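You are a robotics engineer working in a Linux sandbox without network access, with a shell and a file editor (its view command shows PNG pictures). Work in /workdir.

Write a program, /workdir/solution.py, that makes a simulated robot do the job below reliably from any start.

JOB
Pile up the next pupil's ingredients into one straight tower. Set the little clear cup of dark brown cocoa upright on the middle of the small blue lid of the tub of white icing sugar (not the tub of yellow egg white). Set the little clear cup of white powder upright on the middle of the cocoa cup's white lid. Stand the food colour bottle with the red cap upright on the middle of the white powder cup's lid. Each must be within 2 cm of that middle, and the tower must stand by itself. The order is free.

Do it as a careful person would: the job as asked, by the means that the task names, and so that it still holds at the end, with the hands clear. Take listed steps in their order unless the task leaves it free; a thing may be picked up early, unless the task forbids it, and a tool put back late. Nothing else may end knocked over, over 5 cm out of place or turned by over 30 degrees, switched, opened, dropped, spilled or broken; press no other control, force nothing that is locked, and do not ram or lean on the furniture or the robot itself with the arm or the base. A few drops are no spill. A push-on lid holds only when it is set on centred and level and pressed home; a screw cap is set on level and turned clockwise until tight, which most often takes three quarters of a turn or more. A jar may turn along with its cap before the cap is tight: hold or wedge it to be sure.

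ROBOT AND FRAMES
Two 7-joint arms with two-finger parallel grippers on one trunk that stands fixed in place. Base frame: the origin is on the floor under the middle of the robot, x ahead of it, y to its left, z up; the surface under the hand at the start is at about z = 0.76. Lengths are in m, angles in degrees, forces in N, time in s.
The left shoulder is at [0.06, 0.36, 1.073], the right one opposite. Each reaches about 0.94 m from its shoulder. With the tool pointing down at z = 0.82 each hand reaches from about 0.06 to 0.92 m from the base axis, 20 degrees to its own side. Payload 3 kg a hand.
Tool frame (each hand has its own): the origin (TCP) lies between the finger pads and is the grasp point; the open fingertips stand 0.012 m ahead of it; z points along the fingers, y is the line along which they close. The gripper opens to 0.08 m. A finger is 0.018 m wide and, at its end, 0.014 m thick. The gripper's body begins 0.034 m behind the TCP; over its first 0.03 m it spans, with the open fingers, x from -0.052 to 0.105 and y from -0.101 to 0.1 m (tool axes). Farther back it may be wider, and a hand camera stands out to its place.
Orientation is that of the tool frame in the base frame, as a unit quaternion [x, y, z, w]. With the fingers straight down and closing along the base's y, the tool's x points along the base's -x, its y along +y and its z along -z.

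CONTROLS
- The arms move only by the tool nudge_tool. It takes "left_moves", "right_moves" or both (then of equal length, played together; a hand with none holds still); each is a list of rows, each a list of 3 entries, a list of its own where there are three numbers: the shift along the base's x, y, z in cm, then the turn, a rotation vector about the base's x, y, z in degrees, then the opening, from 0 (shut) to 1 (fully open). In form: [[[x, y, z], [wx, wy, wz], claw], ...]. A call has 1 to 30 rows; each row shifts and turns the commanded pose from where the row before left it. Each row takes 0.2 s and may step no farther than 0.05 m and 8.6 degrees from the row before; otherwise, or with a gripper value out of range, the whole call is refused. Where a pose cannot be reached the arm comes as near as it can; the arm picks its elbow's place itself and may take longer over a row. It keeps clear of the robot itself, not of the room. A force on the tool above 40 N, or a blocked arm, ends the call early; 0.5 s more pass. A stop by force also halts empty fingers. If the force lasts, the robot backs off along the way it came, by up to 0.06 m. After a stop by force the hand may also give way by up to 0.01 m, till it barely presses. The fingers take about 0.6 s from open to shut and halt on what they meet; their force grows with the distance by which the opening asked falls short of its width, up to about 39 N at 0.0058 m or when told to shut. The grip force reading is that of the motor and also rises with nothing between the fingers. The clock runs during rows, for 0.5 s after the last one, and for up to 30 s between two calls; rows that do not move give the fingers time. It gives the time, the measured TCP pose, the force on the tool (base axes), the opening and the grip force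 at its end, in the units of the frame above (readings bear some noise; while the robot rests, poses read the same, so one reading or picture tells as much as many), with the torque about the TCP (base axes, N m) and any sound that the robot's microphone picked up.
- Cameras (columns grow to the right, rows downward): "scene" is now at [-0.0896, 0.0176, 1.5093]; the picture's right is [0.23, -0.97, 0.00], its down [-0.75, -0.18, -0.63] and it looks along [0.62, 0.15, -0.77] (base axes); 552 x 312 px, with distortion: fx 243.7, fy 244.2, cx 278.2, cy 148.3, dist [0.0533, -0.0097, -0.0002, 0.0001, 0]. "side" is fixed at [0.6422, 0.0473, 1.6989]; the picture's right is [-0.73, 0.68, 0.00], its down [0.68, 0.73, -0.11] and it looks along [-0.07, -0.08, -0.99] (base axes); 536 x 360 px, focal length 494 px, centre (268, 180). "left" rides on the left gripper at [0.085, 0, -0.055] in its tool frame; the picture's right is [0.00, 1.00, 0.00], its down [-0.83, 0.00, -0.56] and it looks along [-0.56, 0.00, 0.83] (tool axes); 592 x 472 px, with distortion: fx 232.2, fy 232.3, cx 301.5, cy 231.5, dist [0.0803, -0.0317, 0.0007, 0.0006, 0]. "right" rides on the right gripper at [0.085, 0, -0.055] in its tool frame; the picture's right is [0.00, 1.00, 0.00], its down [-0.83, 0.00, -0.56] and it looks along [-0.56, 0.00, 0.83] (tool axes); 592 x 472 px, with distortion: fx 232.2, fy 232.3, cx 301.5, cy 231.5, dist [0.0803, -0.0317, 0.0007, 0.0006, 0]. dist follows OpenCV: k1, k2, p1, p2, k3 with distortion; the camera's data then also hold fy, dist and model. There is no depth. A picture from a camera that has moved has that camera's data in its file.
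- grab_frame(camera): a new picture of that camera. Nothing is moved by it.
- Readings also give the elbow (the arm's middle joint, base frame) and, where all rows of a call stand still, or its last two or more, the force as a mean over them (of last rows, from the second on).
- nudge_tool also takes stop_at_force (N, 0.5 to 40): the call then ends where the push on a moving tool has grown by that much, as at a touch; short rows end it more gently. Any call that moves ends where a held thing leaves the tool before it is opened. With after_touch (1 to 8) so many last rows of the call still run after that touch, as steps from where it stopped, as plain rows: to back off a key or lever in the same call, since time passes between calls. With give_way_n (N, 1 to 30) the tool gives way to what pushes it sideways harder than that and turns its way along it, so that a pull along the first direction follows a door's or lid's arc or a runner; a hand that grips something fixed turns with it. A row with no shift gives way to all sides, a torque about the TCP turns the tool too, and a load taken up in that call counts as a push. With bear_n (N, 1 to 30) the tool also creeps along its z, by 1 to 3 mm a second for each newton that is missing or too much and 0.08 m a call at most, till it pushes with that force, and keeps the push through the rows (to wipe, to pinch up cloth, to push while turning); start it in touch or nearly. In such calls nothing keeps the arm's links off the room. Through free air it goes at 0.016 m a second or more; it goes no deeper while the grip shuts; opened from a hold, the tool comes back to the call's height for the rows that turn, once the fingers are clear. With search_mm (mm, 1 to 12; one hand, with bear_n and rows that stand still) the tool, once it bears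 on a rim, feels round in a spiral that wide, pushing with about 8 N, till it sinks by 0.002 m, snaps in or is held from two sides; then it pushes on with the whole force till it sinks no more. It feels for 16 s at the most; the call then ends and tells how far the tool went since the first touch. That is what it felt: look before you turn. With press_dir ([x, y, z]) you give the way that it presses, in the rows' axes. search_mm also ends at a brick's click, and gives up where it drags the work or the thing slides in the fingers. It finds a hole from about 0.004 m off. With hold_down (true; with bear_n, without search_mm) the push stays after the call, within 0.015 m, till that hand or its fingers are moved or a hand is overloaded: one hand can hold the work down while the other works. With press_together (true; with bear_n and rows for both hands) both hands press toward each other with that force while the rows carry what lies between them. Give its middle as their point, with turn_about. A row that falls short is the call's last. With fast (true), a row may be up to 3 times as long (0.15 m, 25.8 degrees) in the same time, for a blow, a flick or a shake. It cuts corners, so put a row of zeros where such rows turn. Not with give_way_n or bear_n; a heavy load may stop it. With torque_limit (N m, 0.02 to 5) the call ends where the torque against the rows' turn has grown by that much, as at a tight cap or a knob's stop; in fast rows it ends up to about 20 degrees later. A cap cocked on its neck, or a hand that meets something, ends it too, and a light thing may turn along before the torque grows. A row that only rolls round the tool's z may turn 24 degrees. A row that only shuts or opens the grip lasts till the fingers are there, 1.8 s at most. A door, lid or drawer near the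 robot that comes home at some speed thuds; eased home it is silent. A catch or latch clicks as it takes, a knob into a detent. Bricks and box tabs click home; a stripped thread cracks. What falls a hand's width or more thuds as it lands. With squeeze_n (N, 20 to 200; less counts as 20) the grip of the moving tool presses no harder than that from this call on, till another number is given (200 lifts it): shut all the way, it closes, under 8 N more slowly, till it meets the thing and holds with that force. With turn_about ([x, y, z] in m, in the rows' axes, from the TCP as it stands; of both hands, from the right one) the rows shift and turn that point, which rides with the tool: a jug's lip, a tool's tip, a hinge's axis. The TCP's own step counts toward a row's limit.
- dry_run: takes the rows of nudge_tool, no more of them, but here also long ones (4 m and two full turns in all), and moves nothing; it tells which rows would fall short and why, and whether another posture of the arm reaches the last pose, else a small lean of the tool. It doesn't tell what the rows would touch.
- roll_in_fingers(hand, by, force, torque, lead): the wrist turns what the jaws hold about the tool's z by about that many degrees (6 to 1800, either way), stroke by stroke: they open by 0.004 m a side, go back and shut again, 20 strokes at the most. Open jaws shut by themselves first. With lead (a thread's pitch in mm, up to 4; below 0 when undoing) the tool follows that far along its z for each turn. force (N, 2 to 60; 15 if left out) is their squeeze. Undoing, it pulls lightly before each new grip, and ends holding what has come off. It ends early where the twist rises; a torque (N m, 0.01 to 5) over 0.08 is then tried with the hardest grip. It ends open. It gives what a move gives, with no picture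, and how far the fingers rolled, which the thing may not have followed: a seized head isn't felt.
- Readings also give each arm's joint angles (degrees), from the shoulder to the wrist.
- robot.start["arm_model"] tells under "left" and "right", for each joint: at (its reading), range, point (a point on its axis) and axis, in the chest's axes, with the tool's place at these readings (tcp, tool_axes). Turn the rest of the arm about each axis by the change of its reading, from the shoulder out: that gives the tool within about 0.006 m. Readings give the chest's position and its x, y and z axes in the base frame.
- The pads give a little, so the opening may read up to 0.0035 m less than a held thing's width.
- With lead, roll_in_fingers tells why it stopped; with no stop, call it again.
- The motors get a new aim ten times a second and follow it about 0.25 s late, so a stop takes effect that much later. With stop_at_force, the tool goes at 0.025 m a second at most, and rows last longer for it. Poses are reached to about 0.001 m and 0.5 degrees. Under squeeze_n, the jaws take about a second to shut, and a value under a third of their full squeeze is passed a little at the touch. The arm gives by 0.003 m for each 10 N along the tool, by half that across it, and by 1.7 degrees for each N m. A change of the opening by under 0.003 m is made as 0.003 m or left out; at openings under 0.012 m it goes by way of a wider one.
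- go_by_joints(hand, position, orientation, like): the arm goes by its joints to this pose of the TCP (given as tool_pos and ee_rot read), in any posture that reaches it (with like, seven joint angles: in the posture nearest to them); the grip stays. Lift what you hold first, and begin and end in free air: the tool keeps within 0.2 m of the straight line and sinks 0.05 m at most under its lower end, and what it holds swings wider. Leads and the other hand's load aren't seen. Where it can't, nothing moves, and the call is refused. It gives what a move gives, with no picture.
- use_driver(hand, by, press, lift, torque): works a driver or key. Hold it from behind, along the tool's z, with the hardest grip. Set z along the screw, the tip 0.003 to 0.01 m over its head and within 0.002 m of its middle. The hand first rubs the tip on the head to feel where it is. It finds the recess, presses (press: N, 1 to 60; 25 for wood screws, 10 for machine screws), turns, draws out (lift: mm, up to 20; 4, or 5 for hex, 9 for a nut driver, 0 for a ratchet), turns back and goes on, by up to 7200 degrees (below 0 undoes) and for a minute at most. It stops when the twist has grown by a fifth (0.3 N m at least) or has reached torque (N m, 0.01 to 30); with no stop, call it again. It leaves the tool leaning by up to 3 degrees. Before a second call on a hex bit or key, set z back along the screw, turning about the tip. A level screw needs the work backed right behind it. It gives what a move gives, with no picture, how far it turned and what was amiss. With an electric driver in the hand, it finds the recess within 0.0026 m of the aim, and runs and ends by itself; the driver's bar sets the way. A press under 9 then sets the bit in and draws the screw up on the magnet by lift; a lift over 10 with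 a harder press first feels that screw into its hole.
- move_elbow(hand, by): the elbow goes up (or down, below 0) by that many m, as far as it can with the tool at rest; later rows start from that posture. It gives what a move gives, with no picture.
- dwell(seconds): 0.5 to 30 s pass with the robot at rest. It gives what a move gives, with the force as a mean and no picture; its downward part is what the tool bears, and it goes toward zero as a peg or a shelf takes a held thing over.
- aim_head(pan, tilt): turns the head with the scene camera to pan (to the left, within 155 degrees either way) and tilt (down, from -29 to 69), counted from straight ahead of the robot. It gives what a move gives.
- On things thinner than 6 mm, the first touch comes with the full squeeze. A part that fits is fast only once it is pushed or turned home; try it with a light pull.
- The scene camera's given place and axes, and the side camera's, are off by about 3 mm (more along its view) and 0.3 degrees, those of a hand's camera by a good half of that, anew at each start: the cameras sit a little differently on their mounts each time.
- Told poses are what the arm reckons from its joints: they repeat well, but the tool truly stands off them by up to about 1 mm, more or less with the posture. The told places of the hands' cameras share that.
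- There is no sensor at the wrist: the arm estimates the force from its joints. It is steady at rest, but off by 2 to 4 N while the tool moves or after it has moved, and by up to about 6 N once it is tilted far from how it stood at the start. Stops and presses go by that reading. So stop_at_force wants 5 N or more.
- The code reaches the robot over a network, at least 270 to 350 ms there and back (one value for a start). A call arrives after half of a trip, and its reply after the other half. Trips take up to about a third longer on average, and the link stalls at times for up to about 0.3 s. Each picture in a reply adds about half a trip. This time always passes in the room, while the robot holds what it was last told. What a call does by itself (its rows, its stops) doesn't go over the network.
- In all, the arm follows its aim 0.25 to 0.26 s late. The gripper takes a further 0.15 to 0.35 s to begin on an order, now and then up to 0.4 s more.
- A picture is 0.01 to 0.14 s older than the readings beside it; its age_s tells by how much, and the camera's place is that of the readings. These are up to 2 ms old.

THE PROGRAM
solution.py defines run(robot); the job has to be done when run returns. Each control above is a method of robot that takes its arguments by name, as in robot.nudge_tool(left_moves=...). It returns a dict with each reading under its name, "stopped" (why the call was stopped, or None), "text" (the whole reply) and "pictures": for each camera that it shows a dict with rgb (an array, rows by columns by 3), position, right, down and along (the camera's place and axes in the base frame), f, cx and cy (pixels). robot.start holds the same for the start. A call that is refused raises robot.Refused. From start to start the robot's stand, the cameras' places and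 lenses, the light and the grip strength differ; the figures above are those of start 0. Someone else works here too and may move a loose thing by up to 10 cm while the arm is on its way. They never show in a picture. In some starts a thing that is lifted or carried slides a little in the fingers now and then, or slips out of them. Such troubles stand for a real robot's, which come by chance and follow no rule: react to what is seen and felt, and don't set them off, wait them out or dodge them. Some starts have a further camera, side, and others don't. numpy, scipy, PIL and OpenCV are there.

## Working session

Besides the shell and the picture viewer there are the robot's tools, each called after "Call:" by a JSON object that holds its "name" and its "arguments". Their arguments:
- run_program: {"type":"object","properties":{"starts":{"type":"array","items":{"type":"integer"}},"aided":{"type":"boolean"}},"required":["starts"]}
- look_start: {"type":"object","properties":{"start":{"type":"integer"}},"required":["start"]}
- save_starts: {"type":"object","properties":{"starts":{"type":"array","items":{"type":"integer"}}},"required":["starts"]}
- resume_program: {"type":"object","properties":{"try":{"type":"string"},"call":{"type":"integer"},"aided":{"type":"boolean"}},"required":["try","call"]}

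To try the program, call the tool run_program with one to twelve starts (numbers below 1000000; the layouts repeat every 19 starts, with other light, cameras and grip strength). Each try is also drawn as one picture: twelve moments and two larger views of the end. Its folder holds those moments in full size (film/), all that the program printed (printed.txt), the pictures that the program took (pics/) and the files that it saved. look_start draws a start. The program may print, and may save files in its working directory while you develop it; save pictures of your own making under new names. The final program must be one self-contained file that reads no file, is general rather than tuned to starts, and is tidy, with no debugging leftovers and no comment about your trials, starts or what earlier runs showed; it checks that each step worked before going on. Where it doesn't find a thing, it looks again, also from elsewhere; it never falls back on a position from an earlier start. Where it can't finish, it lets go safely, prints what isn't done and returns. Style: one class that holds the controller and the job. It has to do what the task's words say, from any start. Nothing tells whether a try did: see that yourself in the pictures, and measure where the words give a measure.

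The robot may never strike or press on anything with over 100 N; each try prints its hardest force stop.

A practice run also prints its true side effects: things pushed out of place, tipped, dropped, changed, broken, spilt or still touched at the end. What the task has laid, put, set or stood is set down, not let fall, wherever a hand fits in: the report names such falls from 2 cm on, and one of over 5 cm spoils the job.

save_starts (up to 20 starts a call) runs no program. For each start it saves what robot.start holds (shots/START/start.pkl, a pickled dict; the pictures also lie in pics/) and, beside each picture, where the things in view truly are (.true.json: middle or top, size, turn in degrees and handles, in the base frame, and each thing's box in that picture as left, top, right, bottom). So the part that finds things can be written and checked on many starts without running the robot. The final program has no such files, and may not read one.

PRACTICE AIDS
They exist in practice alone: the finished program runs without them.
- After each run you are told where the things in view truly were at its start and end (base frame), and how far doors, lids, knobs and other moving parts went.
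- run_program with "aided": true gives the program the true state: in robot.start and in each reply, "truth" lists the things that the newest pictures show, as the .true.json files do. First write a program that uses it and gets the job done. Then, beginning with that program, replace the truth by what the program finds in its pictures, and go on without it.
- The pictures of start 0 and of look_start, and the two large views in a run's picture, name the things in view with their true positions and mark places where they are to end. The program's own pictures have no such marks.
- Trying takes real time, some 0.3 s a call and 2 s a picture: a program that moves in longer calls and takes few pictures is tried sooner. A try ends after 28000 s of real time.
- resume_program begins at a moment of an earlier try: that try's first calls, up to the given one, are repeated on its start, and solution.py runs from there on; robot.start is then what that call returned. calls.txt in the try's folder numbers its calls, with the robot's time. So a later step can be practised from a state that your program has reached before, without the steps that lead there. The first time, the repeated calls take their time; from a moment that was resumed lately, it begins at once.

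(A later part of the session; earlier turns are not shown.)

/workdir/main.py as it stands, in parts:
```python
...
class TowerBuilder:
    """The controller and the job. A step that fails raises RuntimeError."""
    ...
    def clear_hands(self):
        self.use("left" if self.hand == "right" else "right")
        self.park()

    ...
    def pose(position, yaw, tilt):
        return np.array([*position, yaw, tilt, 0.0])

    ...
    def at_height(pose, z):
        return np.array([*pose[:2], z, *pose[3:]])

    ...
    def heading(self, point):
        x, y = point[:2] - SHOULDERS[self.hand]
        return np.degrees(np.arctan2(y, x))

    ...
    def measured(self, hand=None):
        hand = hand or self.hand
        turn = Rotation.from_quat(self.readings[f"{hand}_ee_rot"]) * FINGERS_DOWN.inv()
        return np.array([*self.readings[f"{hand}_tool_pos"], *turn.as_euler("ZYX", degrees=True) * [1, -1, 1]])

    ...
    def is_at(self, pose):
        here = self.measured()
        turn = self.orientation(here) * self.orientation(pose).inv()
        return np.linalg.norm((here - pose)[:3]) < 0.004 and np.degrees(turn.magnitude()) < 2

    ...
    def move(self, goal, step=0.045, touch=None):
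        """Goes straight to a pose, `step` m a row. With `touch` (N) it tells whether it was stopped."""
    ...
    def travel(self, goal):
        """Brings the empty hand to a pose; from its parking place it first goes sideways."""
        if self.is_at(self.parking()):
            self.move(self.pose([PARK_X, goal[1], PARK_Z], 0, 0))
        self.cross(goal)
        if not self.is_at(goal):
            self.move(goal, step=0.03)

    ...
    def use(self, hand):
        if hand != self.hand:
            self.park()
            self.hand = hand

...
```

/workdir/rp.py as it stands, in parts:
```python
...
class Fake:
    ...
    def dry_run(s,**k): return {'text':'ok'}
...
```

```bash
cd /workdir; grep -n -E "choose|find_lying|RAISED" runs/020_start203/dev.log | sed -n 8,22p; echo; awk 'NR>=150 && NR<=185' runs/020_start203/dev.log | cut -c1-220; echo; cat runs/020_start200/dev.log | tail -60 | cut -c1-200 | grep -E "choose|nudge" | head -24; cat z11.py
```

```text
115:[140.1] choose (0.00s) [  0.5366  -0.1009   0.776  -32.       0.       0.    ]
119:[146.2] find_lying (0.06s) 0.94 [ 0.4825 -0.064   0.776 ] 147
127:[159.9] choose (0.01s) [  0.68    -0.12     0.778  -58.8387   0.       0.    ]
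147:[193.8] find_lying (0.54s) 0.49 [ 0.641 -0.066  0.776] 123
150:[197.5] find_lying (0.08s) 0.82 [ 0.6425 -0.067   0.776 ] 123
151:[197.5] choose (0.01s) [  0.6697  -0.1089   0.776  -57.       0.       0.    ]
155:[204.3] find_lying (0.08s) 0.95 [ 0.644  -0.0635  0.776 ] 122
163:[218.2] choose (0.01s) [  0.56    -0.16     0.778  -58.1986   0.       0.    ]
183:[250.8] find_lying (0.59s) 0.80 [ 0.5355 -0.118   0.776 ] 123
186:[254.8] find_lying (0.08s) 0.86 [ 0.535  -0.1195  0.776 ] 123
187:[254.8] choose (0.01s) [  0.535   -0.1195   0.776  123.     -35.       0.    ]
191:[261.9] find_lying (0.07s) 0.92 [ 0.5405 -0.1215  0.776 ] 123
199:[276.0] choose (0.02s) [ 0.68   -0.12    0.838  21.1613 55.      0.    ]
228:[351.9] find_lying (0.63s) 0.73 [ 0.536  -0.1195  0.776 ] 122
231:[355.2] find_lying (0.08s) 0.87 [ 0.5375 -0.124   0.776 ] 122

[197.5] find_lying (0.08s) 0.82 [ 0.6425 -0.067   0.776 ] 123
[197.5] choose (0.01s) [  0.6697  -0.1089   0.776  -57.       0.       0.    ]
[202.1] nudge (0.00s) right n=13 {} -> [  0.6695  -0.1076   0.9315 -57.23     0.0092  -0.256 ] w 0.0796 g 0.0 F [1.1, -0.6, 2.2] 
[204.3] nudge (0.00s) right n=3 {} -> [  0.6695  -0.108    0.8457 -57.23     0.0092  -0.256 ] w 0.0796 g 0.0 F [0.7, 0.5, 0.8] 
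[204.3] look (0.09s) pic 20 right at [  0.6695  -0.108    0.8457 -57.23     0.0092  -0.256 ]
[204.3] find_lying (0.08s) 0.95 [ 0.644  -0.0635  0.776 ] 122
[206.0] nudge (0.00s) right n=1 {} -> [  0.6711  -0.1051   0.8461 -57.23     0.0092  -0.256 ] w 0.0796 g 0.1 F [0.4, 1.0, 1.9] 
[209.6] nudge (0.00s) right n=12 {'stop_at_force': 8} -> [  0.6716  -0.1049   0.7774 -57.23     0.0092  -0.256 ] w 0.0796 g 0.0 F [0.8, 0.4, 1.7] 
[212.8] nudge (0.00s) right n=1 {'squeeze_n': 20} -> [  0.6716  -0.1049   0.7776 -57.23     0.0092  -0.256 ] w 0.0304 g 19.4 F [0.7, 0.4, 1.5] 
[214.5] nudge (0.00s) right n=4 {} -> [  0.6712  -0.1052   0.7923 -57.23     0.0092  -0.256 ] w 0.0304 g 19.6 F [2.3, 0.4, 1.9] 
[214.5] check_hold (0.00s) slide 0.0000 w 0.0304 F 19.6
[218.2] nudge (0.01s) right n=14 {} -> [  0.6709  -0.1051   0.9915 -57.23     0.0092  -0.256 ] w 0.0304 g 19.6 F [1.1, -0.6, 0.8] 
[218.2] check_hold (0.00s) slide 0.0000 w 0.0304 F 19.6
[218.2] choose (0.01s) [  0.56    -0.16     0.778  -58.1986   0.       0.    ]
[220.4] nudge (0.00s) right n=5 {} -> [  0.5605  -0.1603   0.9908 -58.3097  -0.0443  -0.156 ] w 0.0304 g 19.7 F [-0.5, -0.1, 0.4] 
[221.5] nudge (0.00s) right n=1 {} -> [  0.5607  -0.1599   0.991  -58.3097  -0.0443  -0.156 ] w 0.0304 g 19.7 F [-0.9, -0.3, 0.6] 
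[228.4] nudge (0.01s) right n=30 {'stop_at_force': 8} -> [  0.5605  -0.16     0.8716 -58.3097  -0.0443  -0.156 ] w 0.0304 g 19.3 F [-1.3, 0.0, -0.8] 
[233.7] nudge (0.01s) right n=22 {'stop_at_force': 8} -> [  0.5604  -0.1594   0.7836 -58.3097  -0.0443  -0.156 ] w 0.0304 g 19.7 F [0.4, -0.3, 1.8] 
[236.8] nudge (0.00s) right n=19 {'stop_at_force': 5} -> [  0.5605  -0.1593   0.7777 -58.3096   0.0558  -0.1001] w 0.0304 g 19.7 F [0.4, -0.3, 0.3] stopped in row 11 (right hand): the force on the t
[239.0] nudge (0.00s) right n=5 {} -> [  0.5605  -0.1593   0.7777 -58.3096   0.0558  -0.1001] w 0.0464 g 0.1 F [0.7, -0.2, 0.2] 
[240.0] nudge (0.00s) right n=1 {} -> [  0.5605  -0.1593   0.7805 -58.3096   0.0558  -0.1001] w 0.0464 g 0.0 F [0.0, 0.0, 1.1] 
[241.5] nudge (0.00s) right n=1 {} -> [  0.5606  -0.1593   0.7805 -58.3096   0.0558  -0.1001] w 0.0800 g 0.0 F [0.2, 0.1, 1.0] 
[244.6] nudge (0.00s) right n=11 {} -> [  0.5599  -0.1599   0.9321 -58.3096   0.0558  -0.1001] w 0.0800 g 0.0 F [0.7, -0.1, 1.1] 
[247.5] nudge (0.00s) right n=10 {} -> [ 0.5602 -0.0803  1.0703 10.0983 -0.      0.    ] w 0.0800 g 0.0 F [1.1, -0.1, 0.0] 
[247.5] look (0.10s) pic 21 right at [ 0.5602 -0.0803  1.0703 10.0983 -0.      0.    ]
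[247.5] find (0.10s) TUB near [0.64 0.   0.76] 0.44: 0.72 [0.5187 0.048  0.76  ]
[250.8] nudge (0.00s) right n=5 {} -> [ 0.5526  0.0772  0.9702 41.7258 -4.9353 -0.0809] w 0.0800 g 0.1 F [1.2, -0.5, 0.4] 
[250.8] look (0.09s) pic 22 right at [ 0.5526  0.0772  0.9702 41.7258 -4.9353 -0.0809]
[250.8] find (0.02s) TUB near [0.5187 0.048  0.76  ] 0.03: 0.77 [0.5201 0.049  0.76  ]
[250.8] find (0.06s) CUP near [0.5201 0.049  0.819 ] 0.044: 
[250.8] find (0.03s) CUP near [0.5188 0.0477 0.849 ] 0.044: 0.97 [0.5211 0.0497 0.849 ]
[250.8] check_tower (0.21s) done 2 laid 2 offsets [ 0.      0.     -0.0013 -0.0013  0.001   0.0007  0.      0.    ]
[250.8] find (0.09s) BOTTLE near [0.64 0.   0.76] 0.44: 
[250.8] find_lying (0.59s) 0.80 [ 0.5355 -0.118   0.776 ] 123
[254.8] nudge (0.00s) right n=5 {} -> [  0.5362  -0.1181   0.9623  26.9271 -10.2654  -0.0192] w 0.0800 g 0.1 F [1.7, -1.5, 0.7] 
[254.8] look (0.08s) pic 23 right at [  0.5362  -0.1181   0.9623  26.9271 -10.2654  -0.0192]

[228.7] nudge (0.01s) right n=30 {'stop_at_force': 8} -> [ 0.5587 -0.2391  0.8741 13.6223 54.8642  0.4379] w 0.0189 g 19.5 F [-4.1, 0.7, -0.5] 
[230.9] nudge (0.00s) right n=7 {'stop_at_force': 8} -> [ 0.5584 -0.239   0.8468 13.6223 54.8642  0.4379] w 0.0189 g 19.7 F [-1.7, 2.5, -1.0] 
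[234.2] nudge (0.00s) right n=19 {'stop_at_force': 5} -> [ 0.5587 -0.2386  0.8383 13.538  54.8583  0.3536] w 0.0189 g 19.8 F [-1.4, -0.1, 0.1] stopped in row 12 (right hand): the force on the t
[236.8] nudge (0.00s) right n=5 {} -> [ 0.5587 -0.2386  0.8383 13.7135 54.8523  0.2624] w 0.0350 g 0.1 F [-1.6, -0.1, -0.2] 
[237.8] nudge (0.00s) right n=1 {} -> [ 0.5584 -0.2389  0.8411 13.538  54.8583  0.3536] w 0.0350 g 0.0 F [-1.4, -0.9, 0.0] 
[239.5] nudge (0.00s) right n=1 {} -> [ 0.5584 -0.2389  0.841  13.7135 54.8523  0.2624] w 0.0801 g 0.1 F [-1.4, -0.9, -0.1] 
[241.7] nudge (0.00s) right n=7 {} -> [ 0.5585 -0.2394  0.9314 13.538  54.8583  0.3536] w 0.0801 g 0.1 F [-3.1, 1.2, -1.0] 
[244.1] nudge (0.00s) right n=8 {} -> [ 0.5595 -0.0811  1.0702  9.871   0.4371 -0.2678] w 0.0801 g 0.1 F [-0.7, -0.2, -0.4] 
[246.7] nudge (0.00s) right n=5 {} -> [ 0.6562  0.074   0.9695 36.1308 -4.9267 -0.3219] w 0.0801 g 0.1 F [-2.5, -0.1, -1.4] 
[250.9] nudge (0.00s) right n=9 {} -> [ 0.5017 -0.2555  0.9855 13.3956 10.3786 -0.1793] w 0.0801 g 0.1 F [-1.3, -1.2, -0.6] 
[250.9] choose (0.01s) [ 0.5593 -0.24    0.8345 13.514   0.      0.    ]
[253.0] nudge (0.00s) right n=2 {} -> [ 0.5592 -0.2416  0.9311 13.44    0.2142 -0.1406] w 0.0801 g 0.1 F [-1.8, -2.0, -0.5] 
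[254.2] nudge (0.00s) right n=2 {} -> [ 0.5596 -0.2407  0.8807 13.44    0.4553 -0.0536] w 0.0801 g 0.1 F [-0.5, -0.9, -0.8] 
[255.8] nudge (0.00s) right n=1 {} -> [ 0.5596 -0.241   0.8809 13.4399  0.3415 -0.0402] w 0.0801 g 0.1 F [-0.6, -1.6, 0.0] 
[258.5] nudge (0.00s) right n=8 {'stop_at_force': 8} -> [ 0.5597 -0.241   0.8344 13.4399  0.3415 -0.0402] w 0.0801 g 0.0 F [-1.4, -1.8, -1.0] 
[262.0] nudge (0.00s) right n=1 {'squeeze_n': 20} -> [ 0.56   -0.2404  0.836  13.4395  0.4687  0.0602] w 0.0192 g 18.4 F [-1.7, -2.2, 1.8] 
[264.2] nudge (0.00s) right n=4 {} -> [ 0.5593 -0.2411  0.8494 13.4395  0.4687  0.0602] w 0.0192 g 18.5 F [-1.0, 0.1, -2.1] 
[267.5] nudge (0.00s) right n=10 {} -> [ 0.5591 -0.2407  0.9889 13.4395  0.4687  0.0602] w 0.0192 g 18.0 F [-2.5, -0.7, -1.6] 
[267.5] choose (0.00s) [ 0.6224  0.0493  0.9535 36.0529  0.      0.    ]
[271.8] nudge (0.00s) right n=12 {} -> [ 0.6231  0.0479  0.9887 36.0007  0.2916 -0.2152] w 0.0192 g 18.2 F [-1.8, -1.4, -1.3] 
[273.5] nudge (0.00s) right n=1 {} -> [ 0.6227  0.0478  0.9886 35.8917  0.2918 -0.215 ] w 0.0192 g 18.2 F [-1.2, -1.9, -1.9] 
[275.7] nudge (0.00s) right n=7 {'stop_at_force': 8} -> [ 0.6228  0.0476  0.9609 36.0007  0.2916 -0.2152] w 0.0192 g 17.8 F [-1.5, -0.8, 0.1] 
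[278.8] nudge (0.00s) right n=19 {'stop_at_force': 5} -> [ 0.6231  0.0479  0.9555 36.0007  0.2916 -0.2152] w 0.0192 g 18.7 F [0.2, -1.1, 2.3] stopped in row 11 (right hand): the force on the t
[281.6] nudge (0.00s) right n=5 {} -> [ 0.623   0.0477  0.9548 36.0007  0.2916 -0.2152] w 0.0353 g 0.1 F [0.2, -1.2, 1.0] 
from rp import *
import sys
d=sys.argv[1];want=[int(a) for a in sys.argv[2:]]
ims=[];lab=[]
for n,b,v,rest in replay(d):
    if n in want:
        im=np.array(v['rgb'],np.uint8);ims.append(im);lab.append(str(n))
mont(ims,3,'v/m.png',lab)
```

View /workdir/start0/pics/000_side.png

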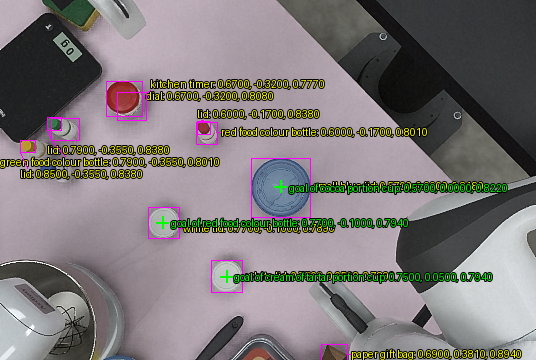

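```bash
cd /workdir; awk 'NR>=199 && NR<=227' runs/020_start203/dev.log | cut -c1-220; grep -n "" runs/020_start203/calls.txt | sed -n 1,3p; python - <<'E'
import pickle,numpy as np
s=pickle.load(open('shots/0/start.pkl','rb'))
m=s['arm_model']['right']
print(m if not isinstance(m,dict) else {k:(v if k!='joints' else None) for k,v in m.items()})
E
```

```text
[276.0] choose (0.02s) [ 0.68   -0.12    0.838  21.1613 55.      0.    ]
[282.4] nudge (0.01s) right n=20 {} -> [ 0.681  -0.1203  0.9924 20.9243 54.7669  0.1949] w 0.0188 g 19.4 F [0.8, 0.4, 0.6] 
[283.5] nudge (0.00s) right n=1 {} -> [ 0.6812 -0.1204  0.9923 20.9243 54.7669  0.1949] w 0.0188 g 19.1 F [1.0, -0.1, 0.4] 
[287.6] nudge (0.01s) right n=30 {'stop_at_force': 8} -> [ 0.6818 -0.1195  0.9333 20.9243 54.7669  0.1949] w 0.0188 g 19.6 F [1.8, 1.1, 0.4] 
[289.8] nudge (0.00s) right n=7 {'stop_at_force': 8} -> [ 0.6842 -0.1191  0.9116 20.9076 53.3091  0.2059] w 0.0188 g 19.1 F [0.4, -0.4, 1.0] 
[297.4] nudge (0.01s) right n=30 {'stop_at_force': 5} -> [ 0.6875 -0.1175  0.8919 20.9816 52.1539  0.1261] w 0.0188 g 19.4 F [1.1, 0.7, -0.3] 
[304.3] nudge (0.01s) right n=30 {'stop_at_force': 5} -> [ 0.6892 -0.1169  0.8722 20.8839 51.3791  0.1866] w 0.0188 g 19.7 F [2.5, 0.8, 1.8] 
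[310.0] nudge (0.00s) right n=24 {'stop_at_force': 5} -> [ 0.6921 -0.1158  0.8567 20.5824 50.3891  0.6357] w 0.0188 g 19.9 F [0.2, 0.8, 1.1] 
[311.0] nudge (0.00s) right n=1 {} -> [ 0.692  -0.1158  0.8567 20.5824 50.3891  0.6357] w 0.0188 g 19.7 F [0.0, 0.6, 1.1] 
[313.9] nudge (0.00s) right n=10 {} -> [ 0.692  -0.1161  0.9911 20.5697 50.287   0.6643] w 0.0188 g 19.6 F [0.2, 0.4, 0.4] 
[319.6] nudge (0.01s) right n=20 {} -> [  0.5411  -0.1213   0.9907 123.2049 -34.9929   0.1342] w 0.0188 g 19.3 F [-0.4, 0.3, 2.6] 
[320.7] nudge (0.00s) right n=1 {} -> [  0.5406  -0.1213   0.9909 123.1479 -35.037   -0.0466] w 0.0188 g 19.5 F [0.2, -0.3, 1.8] 
[327.5] nudge (0.01s) right n=30 {'stop_at_force': 8} -> [  0.54    -0.1212   0.8712 123.1479 -35.037   -0.0466] w 0.0188 g 19.1 F [0.3, -0.7, 1.2] 
[332.8] nudge (0.01s) right n=22 {'stop_at_force': 8} -> [  0.5409  -0.1213   0.783  123.1479 -35.037   -0.0466] w 0.0188 g 20.0 F [1.3, 0.2, 0.3] 
[335.8] nudge (0.00s) right n=19 {'stop_at_force': 5} -> [  0.5402  -0.1214   0.7768 123.1479 -35.037   -0.0466] w 0.0188 g 19.5 F [1.0, -0.5, 0.7] stopped in row 10 (right hand): the force on the t
[338.8] nudge (0.00s) right n=5 {} -> [  0.5403  -0.1214   0.7768 123.1479 -35.037   -0.0466] w 0.0348 g 0.0 F [1.0, -0.6, 0.7] 
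[339.9] nudge (0.00s) right n=1 {} -> [  0.5404  -0.1214   0.7796 123.1479 -35.037   -0.0466] w 0.0348 g 0.1 F [1.9, -0.8, 1.3] 
[341.6] nudge (0.00s) right n=1 {} -> [  0.5405  -0.1215   0.7795 123.1479 -35.037   -0.0466] w 0.0798 g 0.0 F [2.0, -0.9, 1.5] 
[344.7] nudge (0.00s) right n=11 {} -> [  0.5405  -0.1216   0.9316 123.2049 -34.9929   0.1342] w 0.0798 g 0.0 F [0.7, 0.4, 1.0] 
[349.0] nudge (0.00s) right n=17 {} -> [ 0.5     0.0295  1.0689 14.8184 -0.0148 -0.1136] w 0.0798 g 0.1 F [1.7, -0.8, 2.0] 
[349.0] look (0.09s) pic 25 right at [ 0.5     0.0295  1.0689 14.8184 -0.0148 -0.1136]
[349.0] find (0.08s) TUB near [0.64 0.   0.76] 0.44: 0.72 [0.519 0.049 0.76 ]
[351.9] nudge (0.00s) right n=7 {} -> [ 0.5401  0.0887  0.9692 61.6567 -4.8752  0.1065] w 0.0798 g 0.1 F [1.9, 0.8, 2.2] 
[351.9] look (0.08s) pic 26 right at [ 0.5401  0.0887  0.9692 61.6567 -4.8752  0.1065]
[351.9] find (0.01s) TUB near [0.519 0.049 0.76 ] 0.03: 0.78 [0.5207 0.0487 0.76  ]
[351.9] find (0.05s) CUP near [0.5207 0.0487 0.819 ] 0.044: 
[351.9] find (0.03s) CUP near [0.5194 0.0474 0.849 ] 0.044: 0.97 [0.5211 0.0494 0.849 ]
[351.9] check_tower (0.18s) done 2 laid 2 offsets [ 0.      0.     -0.0013 -0.0013  0.0004  0.0007  0.      0.    ]
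[351.9] find (0.08s) BOTTLE near [0.64 0.   0.76] 0.44: 
1:1 1.9 s nudge_tool
2:2 3.6 s nudge_tool
3:3 4.9 s nudge_tool
{'at': [2.11, -2.01, -0.73, 121.81, -0.06, 60.21, 1.42], 'range': [[-164.0, 164.0], [-99.0, 99.0], [-164.0, 164.0], [6.0, 174.0], [-164.0, 164.0], [-33.0, 179.0], [-209.0, 119.0]], 'point': [[0.06, -0.36, 0.0], [0.06, -0.36, 0.0], [0.0489, -0.3604, 0.3158], [0.1314, -0.3584, 0.3187], [0.5055, -0.3493, 0.1994], [0.5055, -0.3493, 0.1994], [0.5934, -0.3472, 0.0924]], 'axis': [[0.0, 0.0, 1.0], [-0.0369, 0.9993, 0.0], [-0.035, -0.0013, 0.9994], [-0.0242, 0.9997, 0.0004], [0.8675, 0.0212, -0.4971], [-0.0247, 0.9997, -0.0004], [-0.0003, -0.0004, -1.0]], 'slides': [False, False, False, False, False, False, False], 'tcp': [0.5934, -0.3472, -0.0076], 'tool_axes': [[-1.0, 0.0, 0.0003], [0.0, 1.0, -0.0004], [-0.0003, -0.0004, -1.0]]}
```

```bash
cd /workdir; for f in runs/*/dev.log; do grep -A9 -E "choose .* 55\. " $f | grep -E "choose|stop_at_force': 5" | head -2 | cut -c1-150 | sed "s|^|$f |"; done; grep -n " 310\.\| 30[0-9]\.\| 28[0-9]\." runs/020_start203/calls.txt
```

```text
runs/017_start200/dev.log [16.3] choose (0.00s) [ 0.6501 -0.1214  0.838  22.0154 55.      0.    ]
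runs/017_start200/dev.log [94.0] choose (0.02s) [ 0.56   -0.05    0.838  31.7989 55.      0.    ]
runs/017_start201/dev.log [15.2] choose (0.00s) [ 0.6004 -0.1203  0.838  43.9202 55.      0.    ]
runs/017_start201/dev.log [90.0] choose (0.02s) [ 0.52   -0.1     0.838  29.4759 55.      0.    ]
runs/017_start202/dev.log [14.3] choose (0.00s) [ 0.5996 -0.1693  0.838  19.4639 55.      0.    ]
runs/017_start202/dev.log [91.9] choose (0.02s) [ 0.52   -0.1     0.838  29.4759 55.      0.    ]
runs/017_start206/dev.log [14.8] choose (0.00s) [ 0.6017 -0.1206  0.838  43.8427 55.      0.    ]
runs/017_start206/dev.log [89.1] choose (0.02s) [ 0.52   -0.05    0.838  33.9765 55.      0.    ]
runs/018_start201/dev.log [263.9] choose (0.01s) [ 0.54   -0.16    0.838  22.6199 55.      0.    ]
runs/018_start201/dev.log [282.5] nudge (0.00s) right n=19 {'stop_at_force': 5} -> [ 0.5394 -0.1593  0.8374 22.2184 54.9395  0.2847] w 0.0192 g 20.5 F [-0.3, -0.7, 0.4] stopped
runs/018_start205/dev.log [376.7] choose (0.01s) [ 0.5   -0.16   0.838 24.444 55.     0.   ]
runs/018_start205/dev.log [397.7] nudge (0.01s) right n=19 {'stop_at_force': 5} -> [ 0.5033 -0.1614  0.838  24.6305 54.9266 -0.3104] w 0.0186 g 17.8 F [-0.9, -0.3, 1.0] stopped
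runs/018_start207/dev.log [552.1] choose (0.02s) [ 0.5   -0.16   0.838 24.444 55.     0.   ]
runs/018_start207/dev.log [572.4] nudge (0.00s) right n=19 {'stop_at_force': 5} -> [ 0.5007 -0.1608  0.8404 25.3534 54.9637 -0.4341] w 0.0189 g 20.2 F [-2.0, 3.2, -3.7] stopped
runs/020_start200/dev.log [212.0] choose (0.02s) [ 0.56   -0.24    0.838  13.4957 55.      0.    ]
runs/020_start200/dev.log [234.2] nudge (0.00s) right n=19 {'stop_at_force': 5} -> [ 0.5587 -0.2386  0.8383 13.538  54.8583  0.3536] w 0.0189 g 19.8 F [-1.4, -0.1, 0.1] stopped
runs/020_start203/dev.log [276.0] choose (0.02s) [ 0.68   -0.12    0.838  21.1613 55.      0.    ]
runs/020_start203/dev.log [297.4] nudge (0.01s) right n=30 {'stop_at_force': 5} -> [ 0.6875 -0.1175  0.8919 20.9816 52.1539  0.1261] w 0.0188 g 19.4 F [1.1, 0.7, -0.3] 
runs/020_start207/dev.log [219.3] choose (0.01s) [ 0.6    -0.2     0.838  16.5044 55.      0.    ]
runs/020_start207/dev.log [240.1] nudge (0.00s) right n=19 {'stop_at_force': 5} -> [ 0.6004 -0.2015  0.8372 16.5935 55.1525  0.0271] w 0.0189 g 20.6 F [-1.7, 3.7, -4.9] stopped
143:143 282.4 s nudge_tool
144:144 283.5 s nudge_tool
145:145 287.6 s nudge_tool
146:146 289.8 s nudge_tool
148:148 304.3 s nudge_tool
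149:149 310.0 s nudge_tool
```

```bash
cd /workdir; cat > exp9.py <<'E'

def _prologue(b):
    pass

def run(robot):
    b = TowerBuilder(robot)
    def show(tag):
        print(tag, np.round(b.measured(), 3), b.readings["right_joint angles"], b.readings["right_elbow"])
    show("start")
    print(b.readings.get("text", "")[-900:])
    b.claws["right"] = 0.0
    here = b.measured()
    b.move(b.at_height(here, 1.0))
    show("up")
    for x, y in [(0.56, -0.2), (0.5, -0.2), (0.44, -0.2), (0.44, -0.12), (0.44, -0.28), (0.62, -0.2)]:
        g = b.pose([x, y, 1.0], b.heading(np.array([x, y])), 55)
        b.move(g); show("over")
        rows = b.rows(g, b.at_height(g, 0.838), 6)
        print("   dry:", b.robot.dry_run(right_moves=rows)["text"][:200])
        try:
            b.move(b.at_height(g, 0.85), 0.01)
        except RuntimeError as e:
            print(e)
        show("  down")
        b.move(g)
E
cat main.py exp9.py > solution.py
```

```text
(no output)
```

Call:
{"name": "resume_program", "arguments": {"try": "020_start203", "call": 149, "aided": true}}

```text
start 203: the program ran to its end; ended at 336 s after 25 calls; force stops 0; side effects: colour red is still touched; colour red/cap is still touched; picture: runs/021_start203/film.png
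truly, at the start (base frame, m): cocoa portion cup middle [0.7, 0.1, 0.774], turned -90.0 degrees; small blue lid middle [0.52, 0.05, 0.818], turned -90.0 degrees; cream of tartar portion cup middle [0.72, -0.05, 0.774], turned -90.0 degrees; white lid middle [0.7, 0.1, 0.789], turned -90.0 degrees; red food colour bottle middle [0.55, -0.12, 0.801], turned -90.0 degrees; white lid middle [0.72, -0.05, 0.789], turned -90.0 degrees; dial middle [0.62, -0.27, 0.808], turned to 0.0 degrees (shut 0.0, open 355.0); lid middle [0.55, -0.12, 0.838], turned -90.0 degrees; lid middle [0.74, -0.305, 0.838], turned -82.0 degrees; kitchen timer middle [0.62, -0.27, 0.777], turned -100.0 degrees; lid middle [0.8, -0.25, 0.838], turned -74.0 degrees; green food colour bottle middle [0.74, -0.305, 0.801], turned -82.0 degrees; lid middle [0.8, -0.305, 0.838], turned -66.0 degrees; clamshell lid middle [0.633, 0.425, 1.026], turned to 180.0 degrees (shut 0.0, open 180.0); blue food colour bottle middle [0.8, -0.25, 0.801], turned -74.0 degrees; yellow food colour bottle middle [0.8, -0.305, 0.801], turned -66.0 degrees
truly, at the end (base frame, m): cocoa portion cup middle [0.519, 0.049, 0.833], turned -72.0 degrees; small blue lid middle [0.52, 0.05, 0.818], turned -90.0 degrees; cream of tartar portion cup middle [0.52, 0.05, 0.864], turned -59.0 degrees; white lid middle [0.519, 0.049, 0.848], turned -72.0 degrees; red food colour bottle middle [0.622, -0.199, 0.964], turned -167.0 degrees; white lid middle [0.52, 0.05, 0.878], turned -59.0 degrees; lid middle [0.622, -0.199, 1.001], turned -167.0 degrees; dial middle [0.62, -0.27, 0.808], turned to 0.0 degrees (shut 0.0, open 355.0); lid middle [0.74, -0.305, 0.838], turned -82.0 degrees; kitchen timer middle [0.62, -0.27,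 0.777], turned -100.0 degrees; lid middle [0.8, -0.25, 0.838], turned -74.0 degrees; clamshell lid middle [0.633, 0.425, 1.026], turned to 180.0 degrees (shut 0.0, open 180.0); green food colour bottle middle [0.74, -0.305, 0.801], turned -82.0 degrees; lid middle [0.8, -0.305, 0.838], turned -66.0 degrees; blue food colour bottle middle [0.8, -0.25, 0.801], turned -74.0 degrees; yellow food colour bottle middle [0.8, -0.305, 0.801], turned -66.0 degrees
truly, parts that move: dial turns from 0 (shut) to 355 (open) degrees: 0 at the start, 0 to 0 on the way, 0 at the end; clamshell lid turns from 0 (shut) to 180 (open) degrees: 180 at the start, 180 to 180 on the way, 180 at the end; kitchen scale tare button slides from 0 (shut) to 2 (open) mm: -0 at the start, -0 to -0 on the way, -0 at the end; white mixer whisk turns from 0 (shut) to 360 (open) degrees: 0 at the start, 0 to 0 on the way, 0 at the end
3.9, 1.4, -32.9, -1.1] [0.1639, -0.3251, 1.3811]
   dry: right hand would fall short: row 1, 2, 3, 4, 5, 6 (row 1: joint 6 at its end (1 is at the shoulder); short by 0.02 m and 1.0 degrees; another posture of the arm reaches the last pose)
  down [ 0.576 -0.19   0.994 18.347 53.535 -0.109] [18.1, 6.0, 0.3, 153.8, 0.6, -33.3, -0.4] [0.1688, -0.324, 1.379]
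over [ 0.558 -0.196  1.    18.224 52.903 -0.198] [18.2, 2.2, 0.5, 157.3, 1.1, -32.4, -0.7] [0.1489, -0.33, 1.386]
   dry: right hand would fall short: row 1, 2, 3, 4, 5, 6 (row 1: joint 6 at its end (1 is at the shoulder); short by 0.02 m and 1.0 degrees; another posture of the arm reaches the last pose)
  down [ 0.557 -0.196  0.997 18.224 52.903 -0.198] [18.2, 2.6, 0.5, 157.5, 1.1, -33.1, -0.7] [0.1519, -0.329, 1.3851]
over [ 0.523 -0.197  1.002 19.866 52.219 -0.252] [18.4, -2.8, 1.0, 163.2, -0.3, -32.6, -0.1] [0.1231, -0.3379, 1.393]
   dry: right hand would fall short: row 1, 2, 3, 4, 5, 6 (row 1: joint 6 at its end (1 is at the shoulder); short by 0.02 m and 1.0 degrees; another posture of the arm reaches the last pose)
  down [ 0.521 -0.197  0.999 19.947 52.201 -0.417] [18.4, -2.6, 1.1, 163.5, 0.1, -33.1, -0.3] [0.1241, -0.3371, 1.392]
over [ 0.495 -0.18   1.002 22.764 52.095 -0.345] [19.6, -5.8, 2.6, 166.8, -0.6, -33.1, 0.4] [0.106, -0.34, 1.3959]
   dry: right hand would fall short: row 1, 2, 3, 4, 5, 6 (row 1: joint 6 at its end (1 is at the shoulder); short by 0.024 m and 0.0 degrees; another posture of the arm reaches the last pose)
  down [ 0.493 -0.178  1.    22.971 51.854  0.254] [19.7, -5.6, 2.2, 166.8, -2.2, -33.0, 1.4] [0.107, -0.3401, 1.3959]
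over [ 0.474 -0.183  1.003 22.759 51.713  0.382] [26.8, -9.4, -3.5, 170.4, 0.6, -32.8, -0.7] [0.0889, -0.3512, 1.3981]
   dry: right hand would fall short: row 1, 2, 3, 4, 5, 6 (row 1: joint 6 at its end (1 is at the shoulder); short by 0.024 m and 0.0 degrees; another posture of the arm reaches the last pose)
  down [ 0.473 -0.186  1.001 22.847 51.391 -0.109] [26.5, -9.3, -2.9, 170.6, 1.9, -32.8, -1.4] [0.0889, -0.3499, 1.398]
over [ 0.621 -0.2    1.    15.298 54.875  0.481] [15.2, 10.4, 1.0, 146.8, 0.8, -32.0, -0.4] [0.1929, -0.3219, 1.369]
   dry: right hand would fall short: row 1, 2, 3, 4, 5, 6 (row 1: joint 6 at its end (1 is at the shoulder); short by 0.019 m and 1.0 degrees; another posture of the arm reaches the last pose)
  down [ 0.62  -0.2    0.993 15.722 54.775 -0.122] [15.6, 11.5, 0.8, 146.7, 1.6, -33.0, -1.1] [0.1981, -0.3201, 1.3662]
```

```bash
cd /workdir; cat > exp9.py <<'E'

def run(robot):
    b = TowerBuilder(robot)
    b.clear_hands(); b.use("right")
    def show(tag):
        j = np.round(b.readings["right_joint angles"]).astype(int).tolist()
        return f"{tag} {j}"
    b.claws["right"] = 0.0
    b.travel(b.pose([0.5, -0.2, 1.0], 0, 0))
    for x, y in [(0.56, -0.24), (0.48, -0.2)]:
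      for turn in (-45, -25, 0, 25, 45):
        g = b.pose([x, y, 1.0], b.heading(np.array([x, y])) + turn, 55)
        g0 = g.copy(); g0[4] = 0
        b.move(g0); s = show("flat")
        b.move(g); s += show(" over")
        d = b.at_height(g, 0.85)
        rows = b.rows(g, d, 6)
        dry = "fall short" not in b.robot.dry_run(right_moves=rows)["text"]
        try:
            b.move(d, 0.01)
        except RuntimeError as e:
            print(e)
        print(x, y, turn, dry, b.is_at(d), s, show("down"))
        b.move(g)
        b.move(g0)
E
cat main.py exp9.py > solution.py; python - <<'E'
import json,glob
for s in range(6):
    f=glob.glob(f'/workdir/shots/{s}/pics/*scene.true.json')[0]
    t=json.load(open(f))
    t=t if isinstance(t,list) else t.get('things',t)
    print(s,[ (x.get('name'),x.get('middle')) for x in t if 'red food' in x.get('name','')])
E
```

```text
0 [('red food colour bottle', None)]
1 [('red food colour bottle', None)]
2 [('red food colour bottle', None)]
3 [('red food colour bottle', None)]
4 [('red food colour bottle', None)]
5 [('red food colour bottle', None)]
```

Call:
{"name": "run_program", "arguments": {"starts": [200], "aided": true}}

```text
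start 200: the program ran to its end; ended at 143 s after 66 calls; force stops 0; side effects: none; picture: runs/022_start200/film.png
truly, at the start (base frame, m): cocoa portion cup middle [0.8, 0.1, 0.774], turned -90.0 degrees; small blue lid middle [0.62, 0.05, 0.818], turned -90.0 degrees; cream of tartar portion cup middle [0.82, -0.05, 0.774], turned -90.0 degrees; white lid middle [0.8, 0.1, 0.789], turned -90.0 degrees; red food colour bottle middle [0.65, -0.12, 0.801], turned -90.0 degrees; white lid middle [0.82, -0.05, 0.789], turned -90.0 degrees; lid middle [0.65, -0.12, 0.838], turned -90.0 degrees; dial middle [0.72, -0.27, 0.808], turned to 0.0 degrees (shut 0.0, open 355.0); kitchen timer middle [0.72, -0.27, 0.777], turned -100.0 degrees; lid middle [0.84, -0.305, 0.838], turned -82.0 degrees; icing sugar tub middle [0.62, 0.05, 0.788], turned -90.0 degrees; green food colour bottle middle [0.84, -0.305, 0.801], turned -82.0 degrees; lid middle [0.9, -0.25, 0.838], turned -74.0 degrees; clamshell lid middle [0.734, 0.425, 1.026], turned to 180.0 degrees (shut 0.0, open 180.0); lid middle [0.9, -0.305, 0.838], turned -66.0 degrees; blue food colour bottle middle [0.9, -0.25, 0.801], turned -74.0 degrees
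truly, at the end (base frame, m): cocoa portion cup middle [0.8, 0.1, 0.774], turned -90.0 degrees; small blue lid middle [0.62, 0.05, 0.818], turned -90.0 degrees; cream of tartar portion cup middle [0.82, -0.05, 0.774], turned -90.0 degrees; white lid middle [0.8, 0.1, 0.789], turned -90.0 degrees; red food colour bottle middle [0.65, -0.12, 0.801], turned -90.0 degrees; white lid middle [0.82, -0.05, 0.789], turned -90.0 degrees; lid middle [0.65, -0.12, 0.838], turned -90.0 degrees; dial middle [0.72, -0.27, 0.808], turned to 0.0 degrees (shut 0.0, open 355.0); kitchen timer middle [0.72, -0.27, 0.777], turned -100.0 degrees; clamshell lid middle [0.734, 0.425, 1.026], turned to 180.0 degrees (shut 0.0, open 180.0); icing sugar tub middle [0.62, 0.05, 0.788], turned -90.0 degrees; paper gift bag middle [0.74, 0.431, 0.894]; lid middle [0.84, -0.305, 0.838], turned -82.0 degrees; piping template sheet middle [0.757, 0.434, 0.897], its own corners [[0.722, 0.517, 0.76], [0.789, 0.35, 0.76], [0.781, 0.347, 1.036], [0.713, 0.514, 1.036]], 15% lying open; sponge middle [0.67, -0.49, 0.776]; clear clamshell box middle [0.736, 0.426, 0.846], turned 112.0 degrees
truly, parts that move: dial turns from 0 (shut) to 355 (open) degrees: 0 at the start, 0 to 0 on the way, 0 at the end; clamshell lid turns from 0 (shut) to 180 (open) degrees: 180 at the start, 180 to 180 on the way, 180 at the end; kitchen scale tare button slides from 0 (shut) to 2 (open) mm: -0 at the start, -0 to -0 on the way, -0 at the end
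0.56 -0.24 -45 True True flat [5, -1, 8, 131, 0, 50, 45] over [-63, -46, 83, 152, -22, 2, 85] down [-81, -64, 110, 149, -14, -12, 98]
0.56 -0.24 -25 False False flat [-42, -1, 56, 131, 2, 50, 24] over [-70, -37, 89, 158, -2, -22, 48] down [-88, -45, 112, 156, 5, -33, 53]
0.56 -0.24 0 True True flat [-43, -1, 56, 131, 1, 50, -1] over [-63, -44, 84, 146, 135, 28, -98] down [-82, -58, 110, 144, 162, 41, -108]
0.56 -0.24 25 True True flat [-78, -30, 87, 128, 35, 59, -50] over [-46, -14, 59, 146, 116, 32, -125] down [-40, 25, 48, 138, 142, 24, -180]
0.56 -0.24 45 True True flat [-77, -24, 88, 129, 29, 56, -66] over [-48, -9, 53, 144, 93, 46, -127] down [-44, 27, 49, 138, 103, 27, -159]
0.48 -0.2 -45 True True flat [-59, -47, 74, 139, 50, 67, 8] over [-44, -74, 94, 156, 75, 19, 15] down [-56, -78, 121, 146, 106, 9, 4]
0.48 -0.2 -25 True True flat [-57, -42, 74, 140, 46, 64, -9] over [-45, -61, 91, 153, 122, 12, -51] down [-54, -82, 116, 147, 151, 21, -52]
0.48 -0.2 0 False True flat [-52, -33, 70, 140, 37, 58, -28] over [-38, -40, 71, 156, 138, 24, -106] down [-56, -75, 110, 157, 164, 48, -88]
0.48 -0.2 25 True True flat [-62, -53, 75, 138, 54, 72, -65] over [-45, -45, 64, 161, 118, 56, -112] down [-80, -37, 104, 157, 142, 62, -136]
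0.48 -0.2 45 True True flat [-58, -45, 74, 139, 47, 66, -80] over [-44, -28, 52, 156, 97, 62, -126] down [-48, 19, 58, 149, 107, 31, -163]
```

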